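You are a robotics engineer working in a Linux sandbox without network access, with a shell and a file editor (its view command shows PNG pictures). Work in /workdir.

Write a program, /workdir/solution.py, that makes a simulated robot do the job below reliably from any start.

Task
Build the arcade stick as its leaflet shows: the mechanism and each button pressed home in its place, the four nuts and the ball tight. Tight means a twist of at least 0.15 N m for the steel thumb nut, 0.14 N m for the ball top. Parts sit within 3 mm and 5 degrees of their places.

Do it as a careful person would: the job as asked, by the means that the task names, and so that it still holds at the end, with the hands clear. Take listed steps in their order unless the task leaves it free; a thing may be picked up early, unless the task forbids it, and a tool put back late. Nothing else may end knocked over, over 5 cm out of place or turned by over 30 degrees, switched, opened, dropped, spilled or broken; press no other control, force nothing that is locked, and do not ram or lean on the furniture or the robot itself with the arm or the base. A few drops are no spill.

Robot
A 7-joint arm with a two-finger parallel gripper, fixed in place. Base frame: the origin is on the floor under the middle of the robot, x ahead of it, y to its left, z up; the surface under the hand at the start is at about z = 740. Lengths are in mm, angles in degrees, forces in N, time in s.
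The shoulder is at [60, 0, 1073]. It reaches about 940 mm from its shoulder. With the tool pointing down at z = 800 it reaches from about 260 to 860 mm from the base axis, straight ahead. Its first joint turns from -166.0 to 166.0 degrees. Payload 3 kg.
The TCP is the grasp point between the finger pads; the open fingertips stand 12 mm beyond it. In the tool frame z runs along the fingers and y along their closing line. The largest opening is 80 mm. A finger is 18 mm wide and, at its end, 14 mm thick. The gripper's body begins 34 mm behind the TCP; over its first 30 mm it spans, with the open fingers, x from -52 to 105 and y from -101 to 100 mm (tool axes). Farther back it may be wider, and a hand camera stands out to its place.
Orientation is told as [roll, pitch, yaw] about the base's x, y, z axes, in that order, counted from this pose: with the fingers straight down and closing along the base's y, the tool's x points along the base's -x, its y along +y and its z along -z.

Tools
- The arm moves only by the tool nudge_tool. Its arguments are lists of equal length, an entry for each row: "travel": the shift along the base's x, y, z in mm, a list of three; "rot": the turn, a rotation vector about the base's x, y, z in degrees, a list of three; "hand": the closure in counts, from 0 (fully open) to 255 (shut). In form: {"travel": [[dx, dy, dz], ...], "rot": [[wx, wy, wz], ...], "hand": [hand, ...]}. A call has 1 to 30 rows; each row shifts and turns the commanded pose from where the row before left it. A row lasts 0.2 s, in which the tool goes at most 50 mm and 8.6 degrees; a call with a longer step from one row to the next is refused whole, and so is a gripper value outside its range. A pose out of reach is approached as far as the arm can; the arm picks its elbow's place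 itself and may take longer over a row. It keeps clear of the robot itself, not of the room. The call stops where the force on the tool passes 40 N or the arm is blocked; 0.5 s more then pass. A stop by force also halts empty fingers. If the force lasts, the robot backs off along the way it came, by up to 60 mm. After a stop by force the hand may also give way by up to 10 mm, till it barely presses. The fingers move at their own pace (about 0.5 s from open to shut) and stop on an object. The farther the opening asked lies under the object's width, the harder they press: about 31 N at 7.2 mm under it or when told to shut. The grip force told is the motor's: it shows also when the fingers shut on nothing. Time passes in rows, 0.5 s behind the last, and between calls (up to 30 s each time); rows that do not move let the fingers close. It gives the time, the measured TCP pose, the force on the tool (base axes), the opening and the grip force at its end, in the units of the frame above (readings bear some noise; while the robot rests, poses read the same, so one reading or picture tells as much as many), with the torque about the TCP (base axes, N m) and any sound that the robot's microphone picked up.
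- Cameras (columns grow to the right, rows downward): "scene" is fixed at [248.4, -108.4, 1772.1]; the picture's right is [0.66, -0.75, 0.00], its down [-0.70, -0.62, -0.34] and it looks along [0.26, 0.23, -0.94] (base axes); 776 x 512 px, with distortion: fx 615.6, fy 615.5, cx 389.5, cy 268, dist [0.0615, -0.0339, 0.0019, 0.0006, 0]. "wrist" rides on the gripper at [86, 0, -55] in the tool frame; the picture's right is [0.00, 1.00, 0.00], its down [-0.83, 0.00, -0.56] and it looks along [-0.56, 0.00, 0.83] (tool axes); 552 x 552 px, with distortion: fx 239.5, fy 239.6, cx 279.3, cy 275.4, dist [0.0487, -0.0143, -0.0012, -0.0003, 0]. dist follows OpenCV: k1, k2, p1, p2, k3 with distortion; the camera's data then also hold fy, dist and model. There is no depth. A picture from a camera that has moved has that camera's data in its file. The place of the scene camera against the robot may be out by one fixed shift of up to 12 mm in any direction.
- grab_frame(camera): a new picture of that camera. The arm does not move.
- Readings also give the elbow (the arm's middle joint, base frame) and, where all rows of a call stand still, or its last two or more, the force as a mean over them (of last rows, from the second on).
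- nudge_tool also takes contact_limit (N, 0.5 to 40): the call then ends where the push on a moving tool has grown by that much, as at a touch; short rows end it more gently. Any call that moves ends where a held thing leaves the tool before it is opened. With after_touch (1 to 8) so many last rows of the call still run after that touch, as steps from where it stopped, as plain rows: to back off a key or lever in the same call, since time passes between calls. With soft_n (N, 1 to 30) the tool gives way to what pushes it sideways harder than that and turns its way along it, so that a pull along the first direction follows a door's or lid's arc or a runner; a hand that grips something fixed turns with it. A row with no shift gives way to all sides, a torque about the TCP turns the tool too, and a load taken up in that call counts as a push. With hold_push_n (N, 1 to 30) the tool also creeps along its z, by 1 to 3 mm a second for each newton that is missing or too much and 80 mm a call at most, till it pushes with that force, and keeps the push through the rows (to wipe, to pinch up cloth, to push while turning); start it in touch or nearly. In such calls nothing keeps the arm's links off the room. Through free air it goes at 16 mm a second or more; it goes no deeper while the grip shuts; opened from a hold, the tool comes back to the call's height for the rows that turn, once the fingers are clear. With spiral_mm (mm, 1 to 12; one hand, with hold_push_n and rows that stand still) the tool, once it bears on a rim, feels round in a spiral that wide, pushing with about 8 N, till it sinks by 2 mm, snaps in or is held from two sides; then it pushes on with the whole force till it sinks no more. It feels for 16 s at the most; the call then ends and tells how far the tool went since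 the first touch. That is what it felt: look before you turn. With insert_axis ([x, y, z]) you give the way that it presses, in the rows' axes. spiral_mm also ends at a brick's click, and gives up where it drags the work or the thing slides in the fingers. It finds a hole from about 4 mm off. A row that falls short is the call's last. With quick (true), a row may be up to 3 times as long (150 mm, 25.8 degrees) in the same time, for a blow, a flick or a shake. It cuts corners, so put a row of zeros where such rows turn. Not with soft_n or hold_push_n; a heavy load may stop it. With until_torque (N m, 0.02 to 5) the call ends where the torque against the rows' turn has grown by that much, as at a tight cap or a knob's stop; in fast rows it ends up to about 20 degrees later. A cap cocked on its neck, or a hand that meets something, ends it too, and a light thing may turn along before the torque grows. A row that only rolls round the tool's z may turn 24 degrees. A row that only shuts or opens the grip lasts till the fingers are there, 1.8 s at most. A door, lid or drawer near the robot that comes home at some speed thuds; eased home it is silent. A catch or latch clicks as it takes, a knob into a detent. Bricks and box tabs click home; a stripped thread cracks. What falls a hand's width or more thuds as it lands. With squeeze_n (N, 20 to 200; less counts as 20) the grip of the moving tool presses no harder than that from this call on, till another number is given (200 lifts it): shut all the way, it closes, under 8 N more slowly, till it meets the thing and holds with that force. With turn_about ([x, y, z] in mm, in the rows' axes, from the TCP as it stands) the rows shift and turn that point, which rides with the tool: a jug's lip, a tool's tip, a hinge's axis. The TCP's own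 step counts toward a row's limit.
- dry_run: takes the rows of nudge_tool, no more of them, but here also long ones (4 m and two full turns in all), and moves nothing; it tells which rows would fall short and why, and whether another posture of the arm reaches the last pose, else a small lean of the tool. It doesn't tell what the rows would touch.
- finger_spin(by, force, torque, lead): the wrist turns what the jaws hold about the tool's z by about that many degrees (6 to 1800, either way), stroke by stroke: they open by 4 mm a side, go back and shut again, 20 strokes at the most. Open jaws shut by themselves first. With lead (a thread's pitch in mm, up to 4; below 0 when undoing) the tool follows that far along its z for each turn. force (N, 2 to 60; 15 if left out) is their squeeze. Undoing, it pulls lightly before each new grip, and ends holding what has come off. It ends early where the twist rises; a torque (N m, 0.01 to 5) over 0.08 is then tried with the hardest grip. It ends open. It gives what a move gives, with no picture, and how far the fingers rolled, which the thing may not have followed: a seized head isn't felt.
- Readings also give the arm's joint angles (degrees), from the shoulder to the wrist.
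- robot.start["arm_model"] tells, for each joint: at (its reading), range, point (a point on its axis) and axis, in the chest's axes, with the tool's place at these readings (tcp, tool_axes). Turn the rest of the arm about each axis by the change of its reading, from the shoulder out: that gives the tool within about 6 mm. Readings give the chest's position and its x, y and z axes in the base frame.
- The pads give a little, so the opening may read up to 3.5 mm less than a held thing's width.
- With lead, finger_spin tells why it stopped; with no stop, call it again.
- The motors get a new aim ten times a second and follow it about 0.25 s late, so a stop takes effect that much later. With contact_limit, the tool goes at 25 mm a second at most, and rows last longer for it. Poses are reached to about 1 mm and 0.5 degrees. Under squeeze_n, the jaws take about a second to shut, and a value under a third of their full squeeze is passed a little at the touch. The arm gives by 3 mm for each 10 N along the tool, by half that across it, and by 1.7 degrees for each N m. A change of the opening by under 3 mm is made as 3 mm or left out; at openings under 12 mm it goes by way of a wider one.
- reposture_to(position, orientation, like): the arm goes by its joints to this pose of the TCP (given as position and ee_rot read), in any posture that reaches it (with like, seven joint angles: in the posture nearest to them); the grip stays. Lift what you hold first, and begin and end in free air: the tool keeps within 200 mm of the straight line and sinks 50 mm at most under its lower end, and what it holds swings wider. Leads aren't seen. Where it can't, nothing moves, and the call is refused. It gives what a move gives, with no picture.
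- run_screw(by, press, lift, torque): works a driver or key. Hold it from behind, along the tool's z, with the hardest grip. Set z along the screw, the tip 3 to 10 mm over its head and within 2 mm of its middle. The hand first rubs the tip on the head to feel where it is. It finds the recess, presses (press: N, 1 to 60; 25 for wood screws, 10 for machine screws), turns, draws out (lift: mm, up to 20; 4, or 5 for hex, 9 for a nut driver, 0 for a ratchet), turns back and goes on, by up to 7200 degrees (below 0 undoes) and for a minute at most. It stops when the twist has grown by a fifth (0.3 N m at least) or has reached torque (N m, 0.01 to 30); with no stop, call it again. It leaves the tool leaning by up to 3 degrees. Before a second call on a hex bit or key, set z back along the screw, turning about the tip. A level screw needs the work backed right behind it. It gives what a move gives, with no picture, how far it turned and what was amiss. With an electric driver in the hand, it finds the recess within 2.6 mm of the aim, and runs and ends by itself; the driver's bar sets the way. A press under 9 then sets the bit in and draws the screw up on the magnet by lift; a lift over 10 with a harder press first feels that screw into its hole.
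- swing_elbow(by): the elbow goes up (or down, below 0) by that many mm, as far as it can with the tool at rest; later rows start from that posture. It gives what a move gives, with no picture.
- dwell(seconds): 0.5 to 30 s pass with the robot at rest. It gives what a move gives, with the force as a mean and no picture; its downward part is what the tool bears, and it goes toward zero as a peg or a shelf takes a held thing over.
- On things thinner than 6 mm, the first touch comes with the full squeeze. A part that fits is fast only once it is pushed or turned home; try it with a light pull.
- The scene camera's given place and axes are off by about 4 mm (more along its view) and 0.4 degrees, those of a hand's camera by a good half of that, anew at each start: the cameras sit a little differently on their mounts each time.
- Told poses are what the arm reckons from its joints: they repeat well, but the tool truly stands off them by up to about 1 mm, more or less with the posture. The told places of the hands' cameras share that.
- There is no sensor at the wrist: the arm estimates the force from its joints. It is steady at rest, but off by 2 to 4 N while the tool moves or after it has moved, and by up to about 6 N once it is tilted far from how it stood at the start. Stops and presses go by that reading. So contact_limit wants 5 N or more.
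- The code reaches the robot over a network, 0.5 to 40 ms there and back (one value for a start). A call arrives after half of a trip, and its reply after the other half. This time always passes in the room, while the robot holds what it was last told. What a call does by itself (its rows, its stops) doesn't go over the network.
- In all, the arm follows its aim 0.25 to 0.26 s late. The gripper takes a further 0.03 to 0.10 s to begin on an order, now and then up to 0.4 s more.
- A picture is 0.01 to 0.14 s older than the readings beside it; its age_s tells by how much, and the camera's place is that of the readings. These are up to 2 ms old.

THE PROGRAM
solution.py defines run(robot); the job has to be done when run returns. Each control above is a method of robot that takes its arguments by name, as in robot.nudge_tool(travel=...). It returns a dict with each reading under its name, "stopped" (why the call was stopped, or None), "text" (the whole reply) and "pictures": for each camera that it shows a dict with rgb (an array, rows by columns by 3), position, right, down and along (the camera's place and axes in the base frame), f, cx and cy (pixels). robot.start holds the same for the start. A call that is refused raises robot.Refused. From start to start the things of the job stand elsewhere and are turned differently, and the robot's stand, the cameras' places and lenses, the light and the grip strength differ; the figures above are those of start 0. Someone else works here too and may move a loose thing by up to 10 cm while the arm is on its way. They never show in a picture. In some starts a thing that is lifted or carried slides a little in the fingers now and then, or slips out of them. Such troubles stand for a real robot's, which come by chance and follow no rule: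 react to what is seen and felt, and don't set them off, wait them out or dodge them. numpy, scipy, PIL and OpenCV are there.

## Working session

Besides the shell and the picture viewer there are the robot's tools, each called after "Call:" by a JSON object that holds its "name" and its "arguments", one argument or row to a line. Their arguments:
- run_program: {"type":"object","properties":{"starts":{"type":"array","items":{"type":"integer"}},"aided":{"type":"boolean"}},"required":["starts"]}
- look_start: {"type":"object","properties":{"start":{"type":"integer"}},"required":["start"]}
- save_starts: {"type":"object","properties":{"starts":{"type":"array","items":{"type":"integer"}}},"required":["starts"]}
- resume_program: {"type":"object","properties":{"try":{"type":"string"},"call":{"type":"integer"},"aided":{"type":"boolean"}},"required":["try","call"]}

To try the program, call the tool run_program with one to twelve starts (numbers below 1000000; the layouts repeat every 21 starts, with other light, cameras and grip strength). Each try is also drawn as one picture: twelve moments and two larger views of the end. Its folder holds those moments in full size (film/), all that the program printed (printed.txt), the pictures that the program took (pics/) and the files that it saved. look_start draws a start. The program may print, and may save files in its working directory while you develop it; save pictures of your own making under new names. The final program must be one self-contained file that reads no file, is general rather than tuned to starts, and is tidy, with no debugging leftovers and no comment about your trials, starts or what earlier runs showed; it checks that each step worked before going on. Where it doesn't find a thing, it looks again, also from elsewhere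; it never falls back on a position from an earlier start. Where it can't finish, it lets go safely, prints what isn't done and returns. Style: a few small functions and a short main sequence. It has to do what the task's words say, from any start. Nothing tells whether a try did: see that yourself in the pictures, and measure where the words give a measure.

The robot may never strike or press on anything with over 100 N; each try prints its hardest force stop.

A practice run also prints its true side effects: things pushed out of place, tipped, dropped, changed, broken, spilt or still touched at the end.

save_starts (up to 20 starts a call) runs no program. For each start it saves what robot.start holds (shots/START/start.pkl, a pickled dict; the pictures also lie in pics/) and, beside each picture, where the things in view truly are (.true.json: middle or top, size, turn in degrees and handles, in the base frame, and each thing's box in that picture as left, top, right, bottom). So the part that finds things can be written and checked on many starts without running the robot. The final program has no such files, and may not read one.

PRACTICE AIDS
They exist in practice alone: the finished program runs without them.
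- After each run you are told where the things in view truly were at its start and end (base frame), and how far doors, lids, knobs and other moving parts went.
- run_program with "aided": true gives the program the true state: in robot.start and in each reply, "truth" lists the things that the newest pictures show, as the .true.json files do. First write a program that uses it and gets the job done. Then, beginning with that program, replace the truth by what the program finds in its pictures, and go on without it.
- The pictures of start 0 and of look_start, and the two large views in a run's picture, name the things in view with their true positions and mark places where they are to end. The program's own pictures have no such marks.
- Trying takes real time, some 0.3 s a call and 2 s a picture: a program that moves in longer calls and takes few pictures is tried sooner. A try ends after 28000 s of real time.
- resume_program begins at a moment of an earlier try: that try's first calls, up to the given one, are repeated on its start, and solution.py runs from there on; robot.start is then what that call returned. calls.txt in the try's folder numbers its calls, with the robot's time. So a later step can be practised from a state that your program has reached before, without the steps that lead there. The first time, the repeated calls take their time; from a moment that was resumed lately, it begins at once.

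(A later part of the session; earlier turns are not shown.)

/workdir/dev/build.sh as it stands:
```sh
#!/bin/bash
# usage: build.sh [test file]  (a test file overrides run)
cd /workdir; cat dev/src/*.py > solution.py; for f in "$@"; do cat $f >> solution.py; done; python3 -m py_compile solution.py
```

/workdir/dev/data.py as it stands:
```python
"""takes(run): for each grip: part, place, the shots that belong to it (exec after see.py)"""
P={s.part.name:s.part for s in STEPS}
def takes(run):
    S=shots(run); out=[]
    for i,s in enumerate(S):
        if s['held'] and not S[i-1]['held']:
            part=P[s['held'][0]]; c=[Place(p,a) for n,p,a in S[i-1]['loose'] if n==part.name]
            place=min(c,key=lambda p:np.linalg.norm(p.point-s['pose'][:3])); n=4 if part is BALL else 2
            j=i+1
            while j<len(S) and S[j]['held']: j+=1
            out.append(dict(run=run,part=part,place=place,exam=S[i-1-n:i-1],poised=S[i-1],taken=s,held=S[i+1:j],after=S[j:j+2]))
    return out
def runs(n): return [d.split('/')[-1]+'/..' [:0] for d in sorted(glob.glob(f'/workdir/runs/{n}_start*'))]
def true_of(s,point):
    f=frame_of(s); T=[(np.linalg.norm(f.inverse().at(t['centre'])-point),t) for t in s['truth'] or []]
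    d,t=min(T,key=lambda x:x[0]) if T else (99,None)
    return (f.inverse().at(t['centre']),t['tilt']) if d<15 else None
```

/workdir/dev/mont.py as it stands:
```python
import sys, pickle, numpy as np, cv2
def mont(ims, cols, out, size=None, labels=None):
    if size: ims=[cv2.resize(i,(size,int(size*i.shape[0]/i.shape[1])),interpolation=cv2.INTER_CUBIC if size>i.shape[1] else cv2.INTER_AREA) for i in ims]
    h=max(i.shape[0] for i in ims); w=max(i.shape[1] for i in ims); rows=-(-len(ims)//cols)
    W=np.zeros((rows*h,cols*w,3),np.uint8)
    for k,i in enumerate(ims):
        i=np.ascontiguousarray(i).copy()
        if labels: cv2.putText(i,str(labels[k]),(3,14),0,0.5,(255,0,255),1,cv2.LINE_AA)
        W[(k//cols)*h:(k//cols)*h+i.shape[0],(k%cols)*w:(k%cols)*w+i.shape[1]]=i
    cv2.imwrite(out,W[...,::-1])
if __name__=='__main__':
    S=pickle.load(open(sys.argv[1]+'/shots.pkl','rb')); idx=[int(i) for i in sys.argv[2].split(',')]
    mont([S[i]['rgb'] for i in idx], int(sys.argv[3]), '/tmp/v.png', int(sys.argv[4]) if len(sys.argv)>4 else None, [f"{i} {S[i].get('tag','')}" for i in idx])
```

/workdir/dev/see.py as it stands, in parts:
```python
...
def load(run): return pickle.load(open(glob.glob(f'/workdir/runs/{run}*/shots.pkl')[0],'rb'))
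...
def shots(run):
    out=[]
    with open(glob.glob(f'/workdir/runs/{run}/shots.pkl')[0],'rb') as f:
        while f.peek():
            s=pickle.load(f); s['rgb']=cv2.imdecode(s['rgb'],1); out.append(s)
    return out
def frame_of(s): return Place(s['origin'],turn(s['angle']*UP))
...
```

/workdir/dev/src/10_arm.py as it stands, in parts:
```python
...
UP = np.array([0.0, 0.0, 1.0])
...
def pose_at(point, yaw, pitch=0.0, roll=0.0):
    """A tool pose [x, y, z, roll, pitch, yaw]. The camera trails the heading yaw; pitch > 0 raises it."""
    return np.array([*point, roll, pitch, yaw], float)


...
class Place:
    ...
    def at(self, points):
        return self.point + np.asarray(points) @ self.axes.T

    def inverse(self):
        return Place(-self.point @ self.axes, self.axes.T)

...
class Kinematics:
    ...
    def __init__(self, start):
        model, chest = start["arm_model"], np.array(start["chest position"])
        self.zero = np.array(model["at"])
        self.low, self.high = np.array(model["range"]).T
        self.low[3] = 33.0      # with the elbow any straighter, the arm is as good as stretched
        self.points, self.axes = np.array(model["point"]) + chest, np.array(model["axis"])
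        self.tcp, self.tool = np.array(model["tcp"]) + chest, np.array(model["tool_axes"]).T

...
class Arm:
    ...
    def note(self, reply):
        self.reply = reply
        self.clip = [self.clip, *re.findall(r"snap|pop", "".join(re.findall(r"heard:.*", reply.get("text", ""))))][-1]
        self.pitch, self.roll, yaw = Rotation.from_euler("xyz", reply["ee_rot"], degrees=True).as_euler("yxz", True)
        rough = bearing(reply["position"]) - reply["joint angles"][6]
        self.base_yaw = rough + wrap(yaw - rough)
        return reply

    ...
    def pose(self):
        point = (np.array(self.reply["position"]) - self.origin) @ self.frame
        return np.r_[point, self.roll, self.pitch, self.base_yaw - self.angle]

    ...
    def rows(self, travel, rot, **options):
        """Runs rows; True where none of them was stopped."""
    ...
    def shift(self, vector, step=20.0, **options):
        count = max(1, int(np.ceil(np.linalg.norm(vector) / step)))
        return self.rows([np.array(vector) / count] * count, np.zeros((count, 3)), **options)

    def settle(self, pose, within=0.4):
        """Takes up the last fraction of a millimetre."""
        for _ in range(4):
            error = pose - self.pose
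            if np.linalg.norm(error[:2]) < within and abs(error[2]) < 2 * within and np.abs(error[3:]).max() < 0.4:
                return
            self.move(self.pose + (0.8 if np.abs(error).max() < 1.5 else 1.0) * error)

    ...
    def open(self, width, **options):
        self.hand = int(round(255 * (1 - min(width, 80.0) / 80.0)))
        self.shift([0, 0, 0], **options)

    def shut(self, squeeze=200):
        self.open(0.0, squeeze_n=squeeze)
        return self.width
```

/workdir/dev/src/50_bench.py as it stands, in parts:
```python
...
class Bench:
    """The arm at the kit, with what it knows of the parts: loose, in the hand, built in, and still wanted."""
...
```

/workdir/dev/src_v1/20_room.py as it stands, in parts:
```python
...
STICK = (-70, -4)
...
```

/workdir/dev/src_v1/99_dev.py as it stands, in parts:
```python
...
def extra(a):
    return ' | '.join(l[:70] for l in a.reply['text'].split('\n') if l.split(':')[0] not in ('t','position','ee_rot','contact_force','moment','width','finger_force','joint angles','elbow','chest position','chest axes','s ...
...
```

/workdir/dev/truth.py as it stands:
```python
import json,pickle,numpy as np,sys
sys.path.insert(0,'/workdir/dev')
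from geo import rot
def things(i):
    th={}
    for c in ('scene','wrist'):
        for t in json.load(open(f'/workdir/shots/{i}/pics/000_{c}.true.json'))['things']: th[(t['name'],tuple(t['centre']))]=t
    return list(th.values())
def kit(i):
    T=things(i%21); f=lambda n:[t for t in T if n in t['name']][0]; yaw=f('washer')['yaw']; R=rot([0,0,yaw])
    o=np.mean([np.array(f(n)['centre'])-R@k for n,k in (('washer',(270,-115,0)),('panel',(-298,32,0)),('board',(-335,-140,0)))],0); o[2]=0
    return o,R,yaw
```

```bash
cd /workdir && tail -32 runs/027_start8/calls.log | head -22 | cut -c1-200; grep -n -iE "pop|snap" runs/027_start8/calls.txt | tail -5 | cut -c1-250; tail -3 runs/027_start8/calls.txt | cut -c1-250
```

```text
776 1842.0 nudge 1  [-70.4  -2.9 137.2] [-0.2, 0.1, 104.7] w 32.8 F [-1.1 -1.6 -0.5] M [0.36, -0.1, 0.02] 
777 1843.1 repos 0  [-70.8  -3.6 138. ] [0.0, -0.1, 105.2] w 32.8 F [-1.   1.  -0.7] M [0.07, 0.01, 0.1] 
778 1844.0 nudge 1  [-70.   -3.5 131.6] [0.0, -0.1, 105.2] w 32.8 F [-1.6 -0.1  2.9] M [0.1, -0.14, 0.19] 
780 1844.8 nudge 1  [-70.3  -3.7 133. ] [0.0, -0.1, 105.2] w 32.8 F [-0.4 -0.8  1.6] M [0.23, -0.12, 0.19] 
781 1847.6 nudge 11 {'contact_limit': 6} [-69.8  -3.6 118.7] [0.0, -0.1, 105.2] w 32.8 F [-0.8 -0.3  2.8] M [0.29, -0.01, 0.15] stopped in row 11: the force on the tool changed by as much as was asked
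782 1848.3 nudge 1 {'squeeze_n': 200} [-70.7  -4.1 118.7] [0.0, -0.1, 105.2] w 43.7 F [-1.1  0.4  2.5] M [0.3, -0.02, 0.14] 
783 1850.2 nudge 7  [-70.3  -4.1 155.3] [-0.1, -0.1, 105.2] w 43.7 F [-2.4 -0.4 -0.5] M [-0.04, -0.19, 0.02] 
784 1850.9 nudge 1 {'squeeze_n': 200} [-70.3  -4.  155.3] [0.2, 0.4, 105.2] w 46.8 F [-2.4 -0.1  0.5] M [-0.03, -0.15, 0.02] 
785 1851.6 nudge 1  [-70.3  -3.9 152.8] [-0.1, -0.1, 105.2] w 46.8 F [-1.1  0.4  2.1] M [0.03, -0.02, 0.11] 
786 1854.1 nudge 10 {'contact_limit': 8} [-70.5  -3.8 118.4] [-0.1, -0.1, 105.2] w 46.8 F [-0.2  0.5  1.3] M [0.16, 0.12, 0.1] 
787 1855.0 nudge 1  [-69.5  -3.9 118. ] [-0.1, -0.1, 105.2] w 46.8 F [-1.7  0.   0.7] M [0.14, 0.02, 0.02] 
788 1855.7 nudge 1  [-69.8  -4.3 117.4] [-0.1, -0.1, 105.2] w 46.8 F [-2.1 -0.4  1.1] M [0.1, -0.04, 0.04] 
789 1920.6 finge 0 {'by': 1800, 'force': 15, 'torque': 0.15, 'lead': 1.0} [-70.5  -3.7 116.2] [1.0, 0.2, -55.7] w 51.1 F [-2.9 -1.5  1.3] M [0.09, -0.19, 0.17] 
790 1921.5 nudge 1 {'squeeze_n': 200} [-70.5  -3.7 116.2] [1.0, 0.2, -55.7] w 47.2 F [-2.9 -1.5  1.3] M [0.09, -0.18, 0.17] 
791 1922.2 nudge 1  [-69.8  -4.6 118.2] [-0.1, -0.1, -55.7] w 47.2 F [-2.   0.6  0.7] M [0.04, -0.1, 0.18] 
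792 1923.0 nudge 1  [-70.2  -3.3 118. ] [-0.1, 0.0, -55.7] w 47.2 F [-1.6 -0.6  1.4] M [0.2, -0.16, 0.16] 
793 1923.7 nudge 1  [-69.7  -4.8 117.1] [-0.1, -0.1, -55.7] w 47.2 F [-1.3  0.1  2.8] M [0.14, -0.09, 0.17] 
794 1924.3 nudge 1  [-70.3  -3.9 117.9] [-0.1, -0.1, -55.7] w 47.2 F [-1.6 -0.5  3.7] M [0.2, -0.17, 0.14] 
795 1969.7 finge 0 {'by': 1800, 'force': 15, 'torque': 0.15, 'lead': 1.0} [-69.9  -3.9 118.6] [0.8, -0.5, 117.7] w 51.5 F [-1.2 -0.4  0.4] M [0.23, -0.09, 0.14] the twist at the wrist rose to the torq
796 1970.6 nudge 1 {'squeeze_n': 200} [-69.9  -3.9 118.6] [0.8, -0.5, 117.7] w 47.5 F [-1.1 -0.5  0.3] M [0.24, -0.07, 0.11] 
797 1971.3 nudge 1  [-69.9  -3.9 118.7] [0.4, -0.2, 117.7] w 47.5 F [-1.  -1.4  0.9] M [0.32, -0.16, 0.09] 
798 1983.2 finge 0 {'by': 400, 'force': 15, 'torque': 0.15, 'lead': 1.0} [-70.   -3.7 118.4] [0.4, -0.1, 115.6] w 51.5 F [-2.2 -0.8  1.8] M [0.22, -0.09, 0.03] the twist at the wrist rose to the torqu
808 2008.0 s grab_frame
809 2009.0 s nudge_tool
810 2010.9 s nudge_tool
```

```bash
cd /workdir && grep -h "heard" runs/02[0-7]*/log.txt | grep "~" | sort | uniq -c; for d in runs/02[0-7]*; do [ -f $d/log.txt ] && grep -E "^step|~" $d/log.txt | awk -v d=$d '/^step/{s=$2;next}{ if ($0 ~ /pop/ || (s!=0 && (s<7 || s>14))) o=o" "s":"$2":"$4} END{if(o)print d,o}' | tr -d "[]'"; done
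```

```text
      6    ~ finger_spin ['heard: pop']
      2    ~ nudge_tool ['heard: pop']
    104    ~ nudge_tool ['heard: snap']
runs/025_start16  6::
runs/025_start19  17:finger_spin:pop 17:nudge_tool:snap 17:finger_spin:pop 17:nudge_tool:snap
runs/025_start20  15::
runs/025_start3  6::
runs/025_start4  15::
runs/027_start1  1::
runs/027_start10  17:nudge_tool:pop 17:nudge_tool:snap 17:finger_spin:pop
runs/027_start13  3::
runs/027_start14  17:finger_spin:pop
runs/027_start17  4::
runs/027_start18  17:finger_spin:pop 17:nudge_tool:snap
runs/027_start7  17:finger_spin:pop
runs/027_start8  17:nudge_tool:pop 17:nudge_tool:snap
```

```bash
cd /workdir && cat > /tmp/a.py <<'EOF'
exec(open('/workdir/dev/see.py').read()); exec(open('/workdir/dev/data.py').read())
for n in (7,8,10,14,18):
    S=shots(f'027_start{n}'); last=None; print('start',n)
    for s in S:
        if s['tag'] in('0','15','16','17'):
            f=frame_of(s).inverse()
            m=[t for t in s['truth'] or [] if t['name']=='joystick mechanism']; b=[t for t in s['truth'] or [] if t['name']=='ball top']
            r=tuple((np.round(f.at(t['centre']),1).tolist(),t['tilt'],t.get('turn',t.get('yaw'))) for t in m+b if np.linalg.norm(f.at(t['centre'])[:2]-STICK)<8)
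            if r and r!=last: print('  ',s['tag'],s['call'],r)
            last=r or last
print(m)
EOF
python3 /tmp/a.py | cut -c1-200; grep -c "push" runs/027_start*/log.txt | tr '\n' ' '; awk '/^step 17/{p=1} p' runs/027_start18/log.txt | cut -c1-150 | tail -12
```

```text
start 7
   0 74 (([-70.2, -4.2, 85.0], 0, -45.0),)
   0 84 (([-70.2, -4.2, 61.0], 0, -45.0),)
   15 704 (([-70.7, -4.5, 61.0], 0, -45.0),)
   17 792 (([-70.7, -4.5, 61.0], 0, -45.0), ([-69.3, -4.5, 130.0], 1, -3.0))
   17 842 (([-71.4, -3.8, 61.0], 0, -45.0), ([-71.4, -3.8, 113.0], 0, -2.0))
   17 864 (([-71.4, -3.8, 61.0], 0, -44.0), ([-71.4, -3.8, 113.0], 0, -1.0))
start 8
   0 79 (([-71.5, -3.8, 85.0], 1, 135.0),)
   0 94 (([-70.8, -4.5, 61.0], 0, 135.0),)
   15 685 (([-70.1, -3.5, 61.0], 0, 135.0),)
   17 779 (([-70.1, -3.5, 61.0], 0, 135.0), ([-70.8, -4.2, 131.0], 0, 52.0))
   17 806 (([-70.1, -4.9, 61.0], 0, 136.0), ([-70.1, -4.9, 113.0], 0, 53.0))
start 10
   0 99 (([-70.1, -3.2, 85.0], 0, 90.0),)
   0 114 (([-70.1, -4.2, 61.0], 0, 90.0),)
   15 802 (([-70.4, -4.4, 61.0], 0, 90.0),)
   17 976 (([-70.4, -4.4, 61.0], 0, 90.0), ([-69.4, -4.4, 132.0], 0, -168.0))
   17 1027 (([-70.4, -4.4, 61.0], 0, 90.0), ([-70.4, -4.4, 113.0], 0, -164.0))
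   17 1044 (([-70.4, -4.4, 61.0], 0, 91.0), ([-70.4, -4.4, 113.0], 0, -164.0))
start 14
   0 77 (([-70.5, -3.6, 85.0], 0, 135.0),)
   0 94 (([-69.8, -4.3, 61.0], 0, 135.0),)
   15 790 (([-69.8, -3.0, 61.0], 0, 135.0),)
   16 858 (([-69.1, -3.7, 61.0], 0, 135.0),)
   17 887 (([-69.1, -3.7, 61.0], 0, 135.0), ([-70.5, -3.7, 131.0], 0, 25.0))
   17 945 (([-69.8, -3.0, 61.0], 0, 135.0), ([-69.8, -3.0, 113.0], 0, 27.0))
start 18
   0 76 (([-69.5, -4.3, 85.0], 0, 135.0),)
   0 91 (([-69.5, -4.3, 61.0], 0, 135.0),)
   15 707 (([-69.8, -4.0, 61.0], 0, 135.0),)
   17 793 (([-69.8, -4.0, 61.0], 0, 135.0), ([-69.8, -4.0, 131.0], 0, 76.0))
   17 823 (([-69.8, -4.0, 61.0], 0, 134.0), ([-69.8, -4.0, 113.0], 0, 79.0))
[{'name': 'joystick mechanism', 'centre': [312.0, 651.0, 801.0], 'size': [52.0, 90.0, 84.0], 'yaw': 134.0, 'tilt': 0, 'foot_top_z': [759.0, 843.0]}]
runs/027_start1/log.txt:1 runs/027_start10/log.txt:13 runs/027_start12/log.txt:9 runs/027_start13/log.txt:1 runs/027_start14/log.txt:14 runs/027_start15/log.txt:7 runs/027_start17/log.txt:4 runs/027_start18/log.txt:10 runs/027_start2/log.txt:0 runs/027_start7/log.txt:12 runs/027_start8/log.txt:10 runs/027_start9/log.txt:0    poised 0.92 1
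   held 0.94  0.94 [-0.9  0.4 -0.9] [-0.1  0.3 -0. ] w 33.2 true [-0.   0.4  0. ] T0/0
   lowered 3.9 [ 0.3 -0.2] [1.0, 2.1, 1.9] True
   ~ finger_spin ['heard: pop']
   spin 1800 [-69.2  -4.3 117.5] heard: pop | fingers rolled: 446.0 | strokes: 4 | stopped: it has come off its thread and is still held
   ~ nudge_tool ['heard: snap']
   spin 1800 [-70.   -3.9 116.6] fingers rolled: 970.0 | strokes: 6
   spin 1800 [-69.7  -3.9 118. ] fingers rolled: 2.0 | strokes: 2 | stopped: the twist at the wrist rose to the torque asked for
   spin 400 [-69.7  -3.9 118. ] fingers rolled: 1.0 | strokes: 2 | stopped: the twist at the wrist rose to the torque asked for
   spin 120 [-69.2  -4.1 115.3] fingers rolled: 2.0 | strokes: 2 | stopped: the twist at the wrist rose to the torque asked for
  at seat 0.96 [0.5 0.5 1.6] 0.1 0.1
DONE 825 2429.4 snap
```

```bash
cd /workdir && cat dev/exp.py; sed -n '/^88[0-9] /p;/^89[0-2] /p' runs/027_start14/calls.log | cut -c1-170; sed -n '885,891p' runs/027_start14/calls.txt; head -3 runs/027_start14/calls.txt; grep -m1 ^kit runs/027_start14/log.txt
```

```text
import pickle
SHOTS = []
def st(a, tag=''):
    r = a.reply; extra = [l for l in r['text'].split('\n') if l.split(':')[0] not in ('t','position','ee_rot','contact_force','moment','width','finger_force','joint angles','elbow','chest position','chest axes','stops so far') and not l.startswith('joints allow')]
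    print(tag, *a.pose.round(1), 'F', *r['contact_force'], 'w', r['width'], *[e[:60] for e in extra if 'mean' not in e])
def shot(a, tag='', cam='wrist'):
    rep = a.robot.grab_frame(camera=cam); pic = dict(rep['pictures'][cam]); pic.update(tag=tag, pose=a.pose, width=a.width, origin=a.origin, angle=a.angle, truth=rep.get('truth')); SHOTS.append(pic)
    pickle.dump(SHOTS, open('shots.pkl', 'wb')); return pic
def tr(a, name):
    rep = a.robot.grab_frame(camera='wrist')
    out = [(((np.array(t['centre']) - a.origin) @ a.frame).round(0).tolist(), t['yaw'] - a.angle, t['tilt']) for t in rep['truth'] if name in t['name']]
    print('  truth', name, out); return out
def kit0(robot):
    a = Arm(robot); a.origin = np.array([585., 170, 740]); a.angle = -90.0
    if robot.start['width'] < 79: a.hand = 255 if robot.start['finger_force'] > 5 else int(255 * (1 - robot.start['width'] / 80))
    return a
def over(a, pose, h=150):
    pose = a.unwound(pose); p = a.pose.copy(); p[2] = max(p[2], h); q = pose.copy(); q[2] = max(q[2], h)
    a.move(p, q, pose); a.settle(pose); return pose
880 2422.8 nudge 1  [ 365.5 -177.5   29.1] [0.1, 0.6, 59.3] w 47.5 F [-1.4  1.9 -0.2] M [-0.21, 0.03, -0.06] 
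881 2423.8 nudge 1 {'squeeze_n': 200.0} [ 365.5 -177.5   29.1] [0.1, 0.6, 59.3] w 32.8 F [-1.3  1.8 -0.2] M [-0.2, 0.03, -0.05] 
882 2425.1 nudge 4 {'contact_limit': 15} [ 365.8 -177.5   45.2] [0.1, 0.6, 59.4] w 32.8 F [-1.1  2.6 -3.7] M [-0.33, 0.15, -0.07] 
883 2429.1 nudge 17  [-71.4  -4.6 132.4] [-0.2, -0.3, 104.1] w 32.8 F [0.5 3.6 0.2] M [-0.26, 0.07, -0.03] 
884 2429.8 nudge 1  [-70.5  -4.2 142.9] [-0.2, -0.3, 104.0] w 32.8 F [-1.   1.1 -1.9] M [-0.25, -0.16, -0.14] 
885 2430.9 repos 0  [-69.7  -4.  143.2] [0.0, 0.1, 104.4] w 32.8 F [-1.2  3.1 -0.4] M [-0.34, 0.03, -0.09] 
886 2431.7 nudge 1  [-70.2  -3.8 133.2] [0.0, 0.6, 104.4] w 32.8 F [-0.2  2.3  0.4] M [-0.2, 0.0, -0.04] 
888 2434.5 nudge 11 {'contact_limit': 6} [-70.4  -3.3 119.8] [0.0, 0.5, 104.4] w 32.5 F [0.3 2.2 1.7] M [-0.27, -0.01, 0.03] 
889 2435.6 nudge 1 {'squeeze_n': 200} [-70.5  -3.4 119.8] [0.1, 0.6, 104.4] w 43.7 F [-0.4  3.3 -1.9] M [-0.3, 0.01, 0.01] 
890 2437.5 nudge 7  [-70.4  -3.3 153.5] [0.0, 0.6, 104.4] w 43.7 F [-0.6  3.  -3.9] M [-0.26, 0.2, -0.03] 
891 2438.7 nudge 1 {'squeeze_n': 200} [-70.4  -3.3 153.5] [0.1, 0.6, 104.4] w 46.6 F [-0.5  3.  -3.9] M [-0.26, 0.21, -0.02] 
892 2439.6 nudge 2  [-69.5  -4.3 158.9] [0.0, 0.1, 104.4] w 46.6 F [-0.3  0.4 -1.6] M [-0.07, 0.13, -0.02] 
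885 2430.9 s reposture_to
886 2431.7 s nudge_tool
887 2431.7 s grab_frame
888 2434.5 s nudge_tool
889 2435.6 s nudge_tool
890 2437.5 s nudge_tool
891 2438.7 s nudge_tool
1 0.7 s nudge_tool
2 0.7 s grab_frame
3 0.8 s grab_frame
kit [399.2 569.4 740. ] -45.33 [2.95, 0.74, 5.05, -0.23, 0.04, 0.02]
```

```bash
cd /workdir && cat > /tmp/e1.py <<'EOF'
def setup(robot):
    robot.start.setdefault('arm_model', ARM_MODEL)
    b = Bench(robot); a = b.arm; a.origin, a.angle = np.array([399.2, 569.4, 740.]), -45.33; a.hand = 255
    return b, a
def s(a, tag=''):
    r = a.reply; print(tag, r['t'], a.pose, 'F', np.array(r['contact_force']) @ a.frame, 'M', r['moment'], 'w', r['width'], extra(a)[:150])
def pull(a):
    a.shut(); z = a.pose[2]; s(a, ' pull0')
    for _ in range(4):
        a.shift(1.0 * UP); a.rows(np.zeros((2, 3)), np.zeros((2, 3))); print('   up', round(a.pose[2] - z, 1), a.reply['contact_force'], extra(a)[:60])
    a.shift(-4 * UP); s(a, ' pull back'); a.open(47); s(a, ' open')
def run(robot):
    b, a = setup(robot); s(a, 'start')
    a.shift((118 - a.pose[2]) * UP, step=1.5, contact_limit=6); s(a, 'low'); a.open(47, squeeze_n=200)
    P = np.array([-69.8, -3.7, 118.])
    for by in (1800, 1800):
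        a.settle(pose_at(P, a.pose[5])); a.note(robot.finger_spin(by=by, force=15, torque=0.15, lead=1.0)); s(a, 'spin'); a.open(47, squeeze_n=200); s(a, ' open')
    a.settle(pose_at(P - 3 * UP, a.pose[5])); pull(a)
    for k in range(4):
        a.settle(pose_at(P - 3 * UP + [0.4 * k, 0, 0], a.pose[5])); t = a.reply['t']; a.note(robot.finger_spin(by=120, force=60, torque=0.3)); s(a, 'hard')
        if k == 0: print(a.reply['text'])
        a.open(47, squeeze_n=200); s(a, ' open')
        if a.clip == 'pop' or k == 3:
            a.settle(pose_at(P - 3 * UP, a.pose[5])); pull(a); break
EOF
python3 - <<'EOF'
import pickle
s=pickle.load(open('/workdir/shots/14/start.pkl','rb'))
open('/tmp/am14.py','w').write('ARM_MODEL = '+repr(s['arm_model'])+'\n')
EOF
dev/build.sh /tmp/am14.py /tmp/e1.py
```

```text
(no output)
```

Call:
{"name": "resume_program", "arguments": {
  "try": "027_start14",
  "call": 887
}}

```text
start 14: the program ran to its end; ended at 2610 s after 48 calls; force stops 0; side effects: none; picture: runs/028_start14/film.png
truly, at the start (base frame, mm): encoder board middle [64.0, 707.0, 769.0], turned -45.0 degrees; control panel middle [211.0, 803.0, 777.0], turned -45.0 degrees; shaft sleeve middle [695.0, 226.0, 760.0], turned -141.0 degrees; dust washer middle [509.0, 297.0, 764.0], turned -45.0 degrees; joystick mechanism middle [183.0, 570.0, 775.0], turned -111.0 degrees; ball top middle [527.0, 183.0, 767.0], turned -20.0 degrees; steel thumb nut middle [238.0, 526.0, 756.0], turned -45.0 degrees; steel thumb nut middle [301.0, 508.0, 756.0], turned 74.0 degrees; steel thumb nut middle [333.0, 473.0, 756.0], turned 46.0 degrees; steel thumb nut middle [377.0, 415.0, 756.0], turned 46.0 degrees; arcade button middle [623.0, 334.0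, 770.0], turned -45.0 degrees; arcade button middle [594.0, 552.0, 768.0], turned -89.0 degrees; arcade button middle [588.0, 289.0, 768.0], turned -122.0 degrees; arcade button middle [578.0, 380.0, 770.0], turned -45.0 degrees; arcade button middle [624.0, 426.0, 770.0], turned -45.0 degrees; arcade button middle [375.0, 332.0, 768.0], turned -1.0 degrees
truly, at the end (base frame, mm): control panel middle [398.0, 569.0, 805.0], turned -45.0 degrees; shaft sleeve middle [347.0, 616.0, 816.0], turned -96.0 degrees; dust washer middle [348.0, 616.0, 808.0], turned -16.0 degrees; ball top middle [347.0, 615.0, 855.0], turned 27.0 degrees; steel thumb nut middle [267.0, 601.0, 812.0], turned 165.0 degrees; steel thumb nut middle [368.0, 701.0, 812.0], turned -102.0 degrees; steel thumb nut middle [531.0, 536.0, 812.0], turned -151.0 degrees; steel thumb nut middle [430.0, 436.0, 812.0], turned -146.0 degrees; arcade button middle [409.0, 572.0, 799.0], turned -14.0 degrees; arcade button middle [437.0, 492.0, 799.0], turned -44.0 degrees; arcade button middle [466.0, 521.0, 799.0], turned -106.0 degrees; arcade button middle [381.0, 544.0, 799.0], turned -14.0 degrees; arcade button middle [413.0, 522.0, 799.0], turned -30.0 degrees; arcade button middle [442.0, 550.0, 799.0], turned -1.0 degrees; start button middle [439.0, 610.0, 799.0], turned 1.0 degrees; start button middle [466.0, 583.0, 799.0], turned -34.0 degrees
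] F [-2.5  2.6 -1.1] M [-0.3, -0.03, 0.06] w 47.0 
spin 2548.6 [-69.7  -5.1 116.3  -0.3  -0.1 157.3] F [-0.4  4.2 -1.6] M [-0.37, 0.19, -0.01] w 50.6 fingers rolled: 364.0 | strokes: 5 | stopped: the twist at the wrist rose to the torque asked for
 open 2549.8 [-69.7  -5.1 116.3  -0.3  -0.1 157.3] F [-0.3  4.2 -1.5] M [-0.38, 0.2, -0.03] w 46.6 
 pull0 2551.4 [-70.3  -4.6 115.    0.   -0.1 157.4] F [-2.9 -1.4  0.2] M [-0.35, -0.1, -0.02] w 32.3 
   up 0.0 [-2.9, 1.9, -0.2] 
   up 0.0 [-2.9, 2.6, -2.4] 
   up 0.1 [-2.7, 3.2, -4.5] 
   up 0.1 [-2.4, 4.0, -6.4] 
 pull back 2558.6 [-70.3  -4.6 115.1   0.   -0.1 157.5] F [-3.2 -2.   0. ] M [-0.37, -0.05, 0.04] w 32.3 
 open 2559.7 [-69.5  -3.7 115.5   0.   -0.1 157.5] F [-1.9  2.4 -1.1] M [-0.42, -0.02, -0.03] w 47.5 
hard 2570.6 [-70.2  -4.6 115.3   0.1  -0.1 146.5] F [-1.6  0.9 -0.6] M [-0.23, -0.1, -0.02] w 32.3 fingers rolled: 1.0 | strokes: 2 | stopped: it has come off its thread and is still held
t: 2570.6
position: [346.6, 616.1, 855.3]
ee_rot: [0.1, -0.1, 101.2]
contact_force: [-0.5, 1.8, -0.6]
moment: [-0.23, -0.1, -0.02]
width: 32.3
finger_force: 30.9
joint angles: [45.9, 40.4, 22.1, 95.9, -19.1, 47.5, -25.0]
elbow: [220.8, 209.9, 1264.1]
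chest position: [-0.1, 0.0, 1073.0]
chest axes: [[1.0, 0.0, 0.0], [0.0, 1.0, 0.0], [0.0, 0.0, 1.0]]
fingers rolled: 1.0
strokes: 2
stopped: it has come off its thread and is still held
 open 2571.5 [-70.2  -4.6 115.4   0.1  -0.1 146.5] F [-1.5  1.2 -0.6] M [-0.25, -0.1, 0.0] w 47.5 
hard 2582.7 [-69.3  -5.1 115.5   0.3  -0.1 146.3] F [-1.7  4.7 -0.2] M [-0.5, 0.13, 0.09] w 32.5 fingers rolled: 1.0 | strokes: 2 | stopped: it has come off its thread and is still held
 open 2583.6 [-69.3  -5.1 115.5   0.3  -0.1 146.3] F [-1.6  4.7 -0.3] M [-0.5, 0.12, 0.1] w 47.5 
hard 2596.5 [-69.8  -4.5 115.    0.3   0.2 143.2] F [ 0.3  1.2 -1.1] M [-0.08, -0.01, 0.02] w 32.8 heard: pop | fingers rolled: 1.0 | strokes: 2 | stopped: it has come off its thread and is still held
 open 2597.4 [-69.8  -4.4 115.    0.3   0.2 143.2] F [ 0.3  1.3 -1.2] M [-0.09, -0.01, 0.02] w 46.6 
 pull0 2600.2 [-70.2  -3.7 115.   -0.3  -0.3 143.2] F [-0.9  2.5 -1.8] M [-0.29, 0.04, 0.01] w 32.8 
   up 1.7 [1.0, 2.4, -3.6] 
   up 1.9 [0.9, 2.4, -3.6] 
   up 3.3 [1.0, 2.3, -3.3] 
   up 3.8 [1.0, 2.3, -3.3] 
 pull back 2608.9 [-70.   -3.8 116.1  -0.3  -0.4 143.2] F [-1.3  3.2  1.2] M [-0.2, 0.11, 0.09] w 32.8 
 open 2609.8 [-69.8  -3.9 114.8  -0.3   0.1 143.2] F [-1.9  3.2 -1.9] M [-0.43, 0.05, 0.09] w 46.6
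```

```bash
cd /workdir
python3 - <<'EOF'
s=open('/tmp/e1.py').read(); s=s[:s.index('def run(robot)')]
s+='''
def run(robot):
    b, a = setup(robot)
    a.shift((118 - a.pose[2]) * UP, step=1.5, contact_limit=6); a.open(47, squeeze_n=200)
    P = np.array([-69.8, -3.7, 118.])
    for by in (1800, 1800):
        a.settle(pose_at(P, a.pose[5])); a.note(robot.finger_spin(by=by, force=15, torque=0.15, lead=1.0)); a.open(47, squeeze_n=200)
    s(a, 'spun')
    for k, (dx, opts) in enumerate([(0, {}), (0, dict(soft_n=1)), (1.0, dict(hold_push_n=6, soft_n=2)), (1.0, {})]):
        a.settle(pose_at(P - 3 * UP + [dx, 0, 0], 150)); a.shut(); s(a, f'grip{k}')
        a.rows(np.zeros((30, 3)), [[0, 0, -1.0]] * 30, until_torque=0.2 + 0.02 * k, **opts); s(a, ' turned')
        a.open(47); s(a, ' open')
    a.settle(pose_at(P - 3 * UP, 150)); a.shut(); z = a.pose[2]; a.shift(4 * UP, step=1); print('pull', a.pose[2] - z); a.shift(-4 * UP); a.open(47); print(a.clip)
'''
s=s.replace("r['t'], a.pose, 'F'","a.pose[[0,1,2,5]], 'F'").replace("'M', r['moment'], 'w', r['width'], extra(a)[:150]","'M', r['moment'][2], extra(a)[:70]")
open('/tmp/e2.py','w').write(s)
EOF
dev/build.sh /tmp/am14.py /tmp/e2.py
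```

```text
(no output)
```

Call:
{"name": "resume_program", "arguments": {
  "try": "027_start14",
  "call": 887
}}

```text
start 14: the program ran to its end; ended at 2583 s after 45 calls; force stops 0; side effects: none; picture: runs/029_start14/film.png
truly, at the start (base frame, mm): encoder board middle [64.0, 707.0, 769.0], turned -45.0 degrees; control panel middle [211.0, 803.0, 777.0], turned -45.0 degrees; shaft sleeve middle [695.0, 226.0, 760.0], turned -141.0 degrees; dust washer middle [509.0, 297.0, 764.0], turned -45.0 degrees; joystick mechanism middle [183.0, 570.0, 775.0], turned -111.0 degrees; ball top middle [527.0, 183.0, 767.0], turned -20.0 degrees; steel thumb nut middle [238.0, 526.0, 756.0], turned -45.0 degrees; steel thumb nut middle [301.0, 508.0, 756.0], turned 74.0 degrees; steel thumb nut middle [333.0, 473.0, 756.0], turned 46.0 degrees; steel thumb nut middle [377.0, 415.0, 756.0], turned 46.0 degrees; arcade button middle [623.0, 334.0, 770.0], turned -45.0 degrees; arcade button middle [594.0, 552.0, 768.0], turned -89.0 degrees; arcade button middle [588.0, 289.0, 768.0], turned -122.0 degrees; arcade button middle [578.0, 380.0, 770.0], turned -45.0 degrees; arcade button middle [624.0, 426.0, 770.0], turned -45.0 degrees; arcade button middle [375.0, 332.0, 768.0], turned -1.0 degrees
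truly, at the end (base frame, mm): control panel middle [398.0, 569.0, 805.0], turned -45.0 degrees; shaft sleeve middle [346.0, 616.0, 815.0], turned -95.0 degrees; dust washer middle [346.0, 616.0, 808.0], turned -16.0 degrees; ball top middle [347.0, 616.0, 853.0], turned 25.0 degrees; steel thumb nut middle [267.0, 601.0, 812.0], turned 165.0 degrees; steel thumb nut middle [368.0, 701.0, 812.0], turned -102.0 degrees; steel thumb nut middle [531.0, 536.0, 812.0], turned -151.0 degrees; steel thumb nut middle [430.0, 436.0, 812.0], turned -146.0 degrees; arcade button middle [409.0, 572.0, 799.0], turned -14.0 degrees; arcade button middle [437.0, 492.0, 799.0], turned -44.0 degrees; arcade button middle [466.0, 520.0, 799.0], turned -106.0 degrees; arcade button middle [381.0, 543.0, 799.0], turned -14.0 degrees; arcade button middle [413.0, 522.0, 799.0], turned -30.0 degrees; arcade button middle [442.0, 550.0, 799.0], turned -1.0 degrees; start button middle [439.0, 610.0, 799.0], turned 1.0 degrees; start button middle [466.0, 583.0, 799.0], turned -34.0 degrees
spun [-69.7  -5.2 116.5 162.3] F [-0.4  3.3 -1.5] M 0.01 
grip0 [-69.6  -4.7 114.7 150.4] F [ 0.1  0.5 -0.3] M 0.1 
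 turned [-69.5  -4.7 114.7 148.2] F [ 1.1  2.7 -1.3] M 0.12 stopped in row 3: the torque grew by the amount asked; the commanded p
 open [-69.5  -4.7 114.7 148.2] F [ 1.7  3.2 -1.3] M 0.09 
grip1 [-70.2  -4.4 115.4 149.8] F [-0.8 -1.  -1. ] M 0.05 
 turned [-70.3  -3.9 115.3 137.9] F [-0.6  3.2  0.7] M 0.06 heard: pop | stopped in row 15: the torque grew by the amount asked; t
 open [-70.4  -3.8 115.3 137.9] F [-1.4  2.5  0.6] M 0.01 heard: snap
grip2 [-69.8  -4.4 114.9 150. ] F [-2.8 -2.6  0.3] M -0.08 
 turned [-69.9  -4.3 114.9 149.4] F [-1.6  1.5 -0.3] M -0.13 stopped in row 3: the torque grew by the amount asked; the commanded p
 open [-69.9  -4.3 114.9 149.9] F [ 0.2  1.1 -1.1] M -0.03 
grip3 [-69.2  -4.9 114.9 149.9] F [-1.9 -0.6 -1.2] M -0.05 
 turned [-69.   -5.1 114.9 149.3] F [-2.9  3.6 -0.3] M -0.09 stopped in row 3: the torque grew by the amount asked; the commanded p
 open [-68.9  -5.  114.9 149.3] F [-2.5  5.  -0.8] M 0.03 
pull 0.0
snap
```

```bash
cd /workdir && python3 - <<'EOF'
s=open('/tmp/e2.py').read(); s=s[:s.index('def run(robot)')]
s+='''
def run(robot):
    b, a = setup(robot)
    a.shift((118 - a.pose[2]) * UP, step=1.5, contact_limit=6); a.open(47, squeeze_n=200)
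    P = np.array([-69.8, -3.7, 118.])
    for by in (1800, 1800):
        a.settle(pose_at(P, a.pose[5])); a.note(robot.finger_spin(by=by, force=15, torque=0.15, lead=1.0)); a.open(47, squeeze_n=200)
    def curve(n, d):
        out = []
        for _ in range(n):
            a.rows(np.zeros((3, 3)), [[0, 0, -d / 3]] * 3); out.append((round(a.pose[5], 1), a.reply['moment'][2], extra(a)[:12]))
        print(' '.join(f'{y}:{m}{e}' for y, m, e in out))
    a.settle(pose_at(P - 3 * UP, 150)); s(a, 'free'); curve(5, 2)
    for sq in (20, 200):
        a.settle(pose_at(P - 3 * UP, 150)); a.shut(sq); s(a, f'grip{sq}'); print(a.reply['finger_force']); curve(10, 2); a.open(47, squeeze_n=200); s(a, ' open')
        print([(t['name'], t['yaw']) for t in robot.grab_frame(camera='wrist')['truth'] if t['name'][:4] in ('ball', 'joys', 'cont')])
    for k in range(4):
        a.settle(pose_at(P - 3 * UP + [0.3 * k, 0, 0], 150)); a.note(robot.finger_spin(by=60, force=30, torque=0.25, lead=1.0)); s(a, 'spin'); a.open(47, squeeze_n=200); print(a.clip)
'''
open('/tmp/e3.py','w').write(s)
EOF
dev/build.sh /tmp/am14.py /tmp/e3.py
```

```text
(no output)
```

Call:
{"name": "resume_program", "arguments": {
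  "try": "027_start14",
  "call": 887,
  "aided": true
}}

```text
start 14: the program ran to its end; ended at 2648 s after 73 calls; force stops 0; side effects: none; picture: runs/030_start14/film.png
truly, at the start (base frame, mm): encoder board middle [64.0, 707.0, 769.0], turned -45.0 degrees; control panel middle [211.0, 803.0, 777.0], turned -45.0 degrees; shaft sleeve middle [695.0, 226.0, 760.0], turned -141.0 degrees; dust washer middle [509.0, 297.0, 764.0], turned -45.0 degrees; joystick mechanism middle [183.0, 570.0, 775.0], turned -111.0 degrees; ball top middle [527.0, 183.0, 767.0], turned -20.0 degrees; steel thumb nut middle [238.0, 526.0, 756.0], turned -45.0 degrees; steel thumb nut middle [301.0, 508.0, 756.0], turned 74.0 degrees; steel thumb nut middle [333.0, 473.0, 756.0], turned 46.0 degrees; steel thumb nut middle [377.0, 415.0, 756.0], turned 46.0 degrees; arcade button middle [623.0, 334.0, 770.0], turned -45.0 degrees; arcade button middle [594.0, 552.0, 768.0], turned -89.0 degrees; arcade button middle [588.0, 289.0, 768.0], turned -122.0 degrees; arcade button middle [578.0, 380.0, 770.0], turned -45.0 degrees; arcade button middle [624.0, 426.0, 770.0], turned -45.0 degrees; arcade button middle [375.0, 332.0, 768.0], turned -1.0 degrees
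truly, at the end (base frame, mm): control panel middle [398.0, 569.0, 805.0], turned -45.0 degrees; shaft sleeve middle [346.0, 616.0, 815.0], turned -96.0 degrees; dust washer middle [346.0, 616.0, 808.0], turned -16.0 degrees; ball top middle [347.0, 616.0, 853.0], turned 26.0 degrees; steel thumb nut middle [267.0, 601.0, 812.0], turned 165.0 degrees; steel thumb nut middle [368.0, 701.0, 812.0], turned -102.0 degrees; steel thumb nut middle [531.0, 536.0, 812.0], turned -151.0 degrees; steel thumb nut middle [430.0, 436.0, 812.0], turned -146.0 degrees; arcade button middle [409.0, 572.0, 799.0], turned -14.0 degrees; arcade button middle [437.0, 492.0, 799.0], turned -44.0 degrees; arcade button middle [466.0, 520.0, 799.0], turned -106.0 degrees; arcade button middle [381.0, 544.0, 799.0], turned -14.0 degrees; arcade button middle [413.0, 522.0, 799.0], turned -30.0 degrees; arcade button middle [442.0, 550.0, 799.0], turned -1.0 degrees; start button middle [439.0, 610.0, 799.0], turned 1.0 degrees; start button middle [466.0, 583.0, 799.0], turned -34.0 degrees
free [-69.4  -3.9 115.5 149.9] F [0.6 1.6 0.5] M 0.05 
148.3:0.02 146.3:0.07 144.3:0.04 142.3:0.05 140.3:0.05
grip20 [-70.4  -4.5 114.7 150.2] F [-1.7  0.6 -0.8] M -0.1 
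18.1
148.2:0.12 146.5:0.19 144.3:0.22 142.4:0.25 140.6:0.21 138.6:0.27 136.8:0.41 134.7:0.39 132.6:0.35 130.5:0.35
 open [-69.1  -4.1 114.7 130. ] F [-1.1  2.3 -2.3] M 0.06 
[('control panel', -45.0), ('joystick mechanism', 135.0), ('ball top', 26.0)]
grip200 [-70.   -4.4 115.4 150. ] F [-3.4  0.4 -0.3] M -0.06 
30.5
148.6:0.29 146.9:0.35 144.2:0.22heard: pop 143.3:0.63 141.0:0.65 139.4:0.72 137.5:0.69 135.4:0.67 133.1:0.73 131.2:0.64
 open [-70.1  -3.9 115.3 130.2] F [-1.   1.3 -0.8] M 0.07 heard: snap
[('control panel', -45.0), ('joystick mechanism', 134.0), ('ball top', 25.0)]
spin [-69.8  -4.6 115.3 145.3] F [-1.4  3.6 -0.1] M -0.01 fingers rolled: 1.0 | strokes: 2 | stopped: the twist at the wrist ros
snap
spin [-69.9  -4.3 115.3 142.2] F [0.2 4.7 0.1] M 0.05 fingers rolled: 1.0 | strokes: 2 | stopped: the twist at the wrist ros
snap
spin [-69.3  -4.9 115.  144.2] F [-0.   2.1 -1.3] M -0.11 fingers rolled: 2.0 | strokes: 2 | stopped: the twist at the wrist ros
snap
spin [-69.   -5.1 115.3 143.7] F [ 0.1  4.5 -0.9] M 0.0 fingers rolled: 2.0 | strokes: 2 | stopped: the twist at the wrist ros
snap
```

```bash
cd /workdir
awk '/^step 5/{p=1} /^step 6/{p=0} p' runs/027_start10/log.txt | cut -c1-200 | head -22; for k in 0 1 2 15 16 17; do echo "step $k: $(for f in runs/027_start*/log.txt; do awk -v k=$k '/^step/{s=$2} s==k && /at seat/{printf "%s ", $3}' $f; done)"; done; echo "buttons: $(cat runs/027_start*/log.txt | awk '/^step/{s=$2} s>6 && s<15 && /at seat/{print $3}' | sort | head -8 | tr '\n' ' ')"; grep -h examine runs/027_start*/log.txt | awk '{k=$2" "$3; m[k]=m[k]" "$4} END{for(k in m){n=split(m[k],a," "); asort(a); print k, n, a[1],a[2],a[3],a[4],a[int(n/2)]}}' 2>/dev/null || true
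```

```text
step 5 thumb nut call 291 t 890.6 wall 21:04:46 cpu 46
  follow 0.87 [ 0.7 -0.2  0. ] 0.0
  examine thumb nut 1.0 2 [  23.4 -112.2   12.4] T0.5 az-166 yaw0.0 [-0.6  0.5  0.5]
  take thumb nut [  23.3 -112.2   10.7] T0.0 az14 yaw0.0 [  23.3 -112.2   27.3    0.   -24.    90. ]
   poised 0.51 1
   set down 0 [  60.  -140.    27.2    0.   -23.9   75. ]
   held 0.37 SLID 0.67 [-5.6 -0.2 12.1] [ -0.3 -16.8   0.3] w 19.2 true [ 0.7  0.  -0.1] T0/0
   set down 0 [  58.4 -145.2   38.3    0.    -7.1   75. ]
   held 0.69  0.7 [-0.4 -0.2 -0.6] [-0.2  3.7  0.1] w 19.2 true [  7.4   0.  -12.5] T17/1
   touch -10.0
  examine thumb nut 0.99 2 [  56.8 -149.6   12.7] T0.7 az-126 yaw-0.0 [ -2.6 -10.   12. ]
  take thumb nut [  56.7 -149.7   10.7] T0.0 az54 yaw0.0 [  56.7 -149.7   25.7    0.     0.    90. ]
   poised 0.97 1
   held 0.90  0.95 [ 1.3 -0.2  0.9] [ 0.4  0.6 -0. ] w 18.5 true [ 0.4 -0.3  3.2] T0/0
   lowered 8.9 [-0.4 -0.4] [-0.7, -0.2, -0.1] True
   push [116.   70.3  90.1] [-1.0, -0.1, 0.0] the tool went since the first touch: [-0.1, 0.0, -0.3] | stopped in row 8: it sank and bears again, or is held from two sides; 
   lowered 8.5 [-0.3 -0.4] [-0.5, -0.1, -0.3] True
   push [116.   70.3  90.1] [-0.7, -0.3, -0.4] the tool went since the first touch: [0.0, 0.0, 0.0] | stopped in row 8: it sank and bears again, or is held from two sides; 
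   lowered 8.5 [-0.3 -0.5] [-0.6, -0.2, -0.5] True
  TROUBLE the thumb nut did not go into its seat [116.   70.2  90.1   0.   -0.5 135.2] stopped in row 4: the force on the tool changed by as much as was aske 18.5
   set down 0 [  60.  -140.4   25.3    0.    -0.    90. ]
   held 0.94  0.94 [ 0.8 -0.4  0.9] [ 0.1  1.5 -0. ] w 18.6 true [-0.5 -0.4  3.1] T0/0
step 0: 0.85 0.88 0.86 0.88 0.83 0.86 0.83 0.88 0.87 0.86 
step 1: 0.73 0.75 0.75 0.73 0.74 0.76 0.74 0.74 0.71 
step 2: 0.86 0.86 0.85 0.84 0.82 0.73 0.85 0.86 0.81 
step 15: 0.73 0.62 0.77 0.66 0.64 
step 16: 0.79 0.8 0.81 0.8 0.82 
step 17: 0.95 0.94 0.93 0.94 0.96 0.96 0.95 0.92 
buttons: 0.78 0.8 0.81 0.82 0.84 0.84 0.84 0.85 
red button 14 0.83 0.84 0.84 0.85 0.87
ball top 7 0.27 0.29 0.95 0.97 0.95
yellow button 14 0.86 0.89 0.89 0.9 0.92
control panel 10 0.74 0.84 0.84 0.86 0.86
joystick mechanism 36 0.63 0.74 0.74 0.75 0.78
dust washer 5 1.0 1.01 1.01 1.01 1.01
white button 30 0.81 0.88 0.89 0.89 0.91
blue button 7 0.81 0.81 0.83 0.84 0.83
thumb nut 55 0.09 0.99 0.99 0.99 1.0
green button 7 0.81 0.82 0.83 0.83 0.83
shaft sleeve 5 0.88 0.96 0.98 0.98 0.96
encoder board 16 0.67 0.68 0.7 0.82 0.84
```

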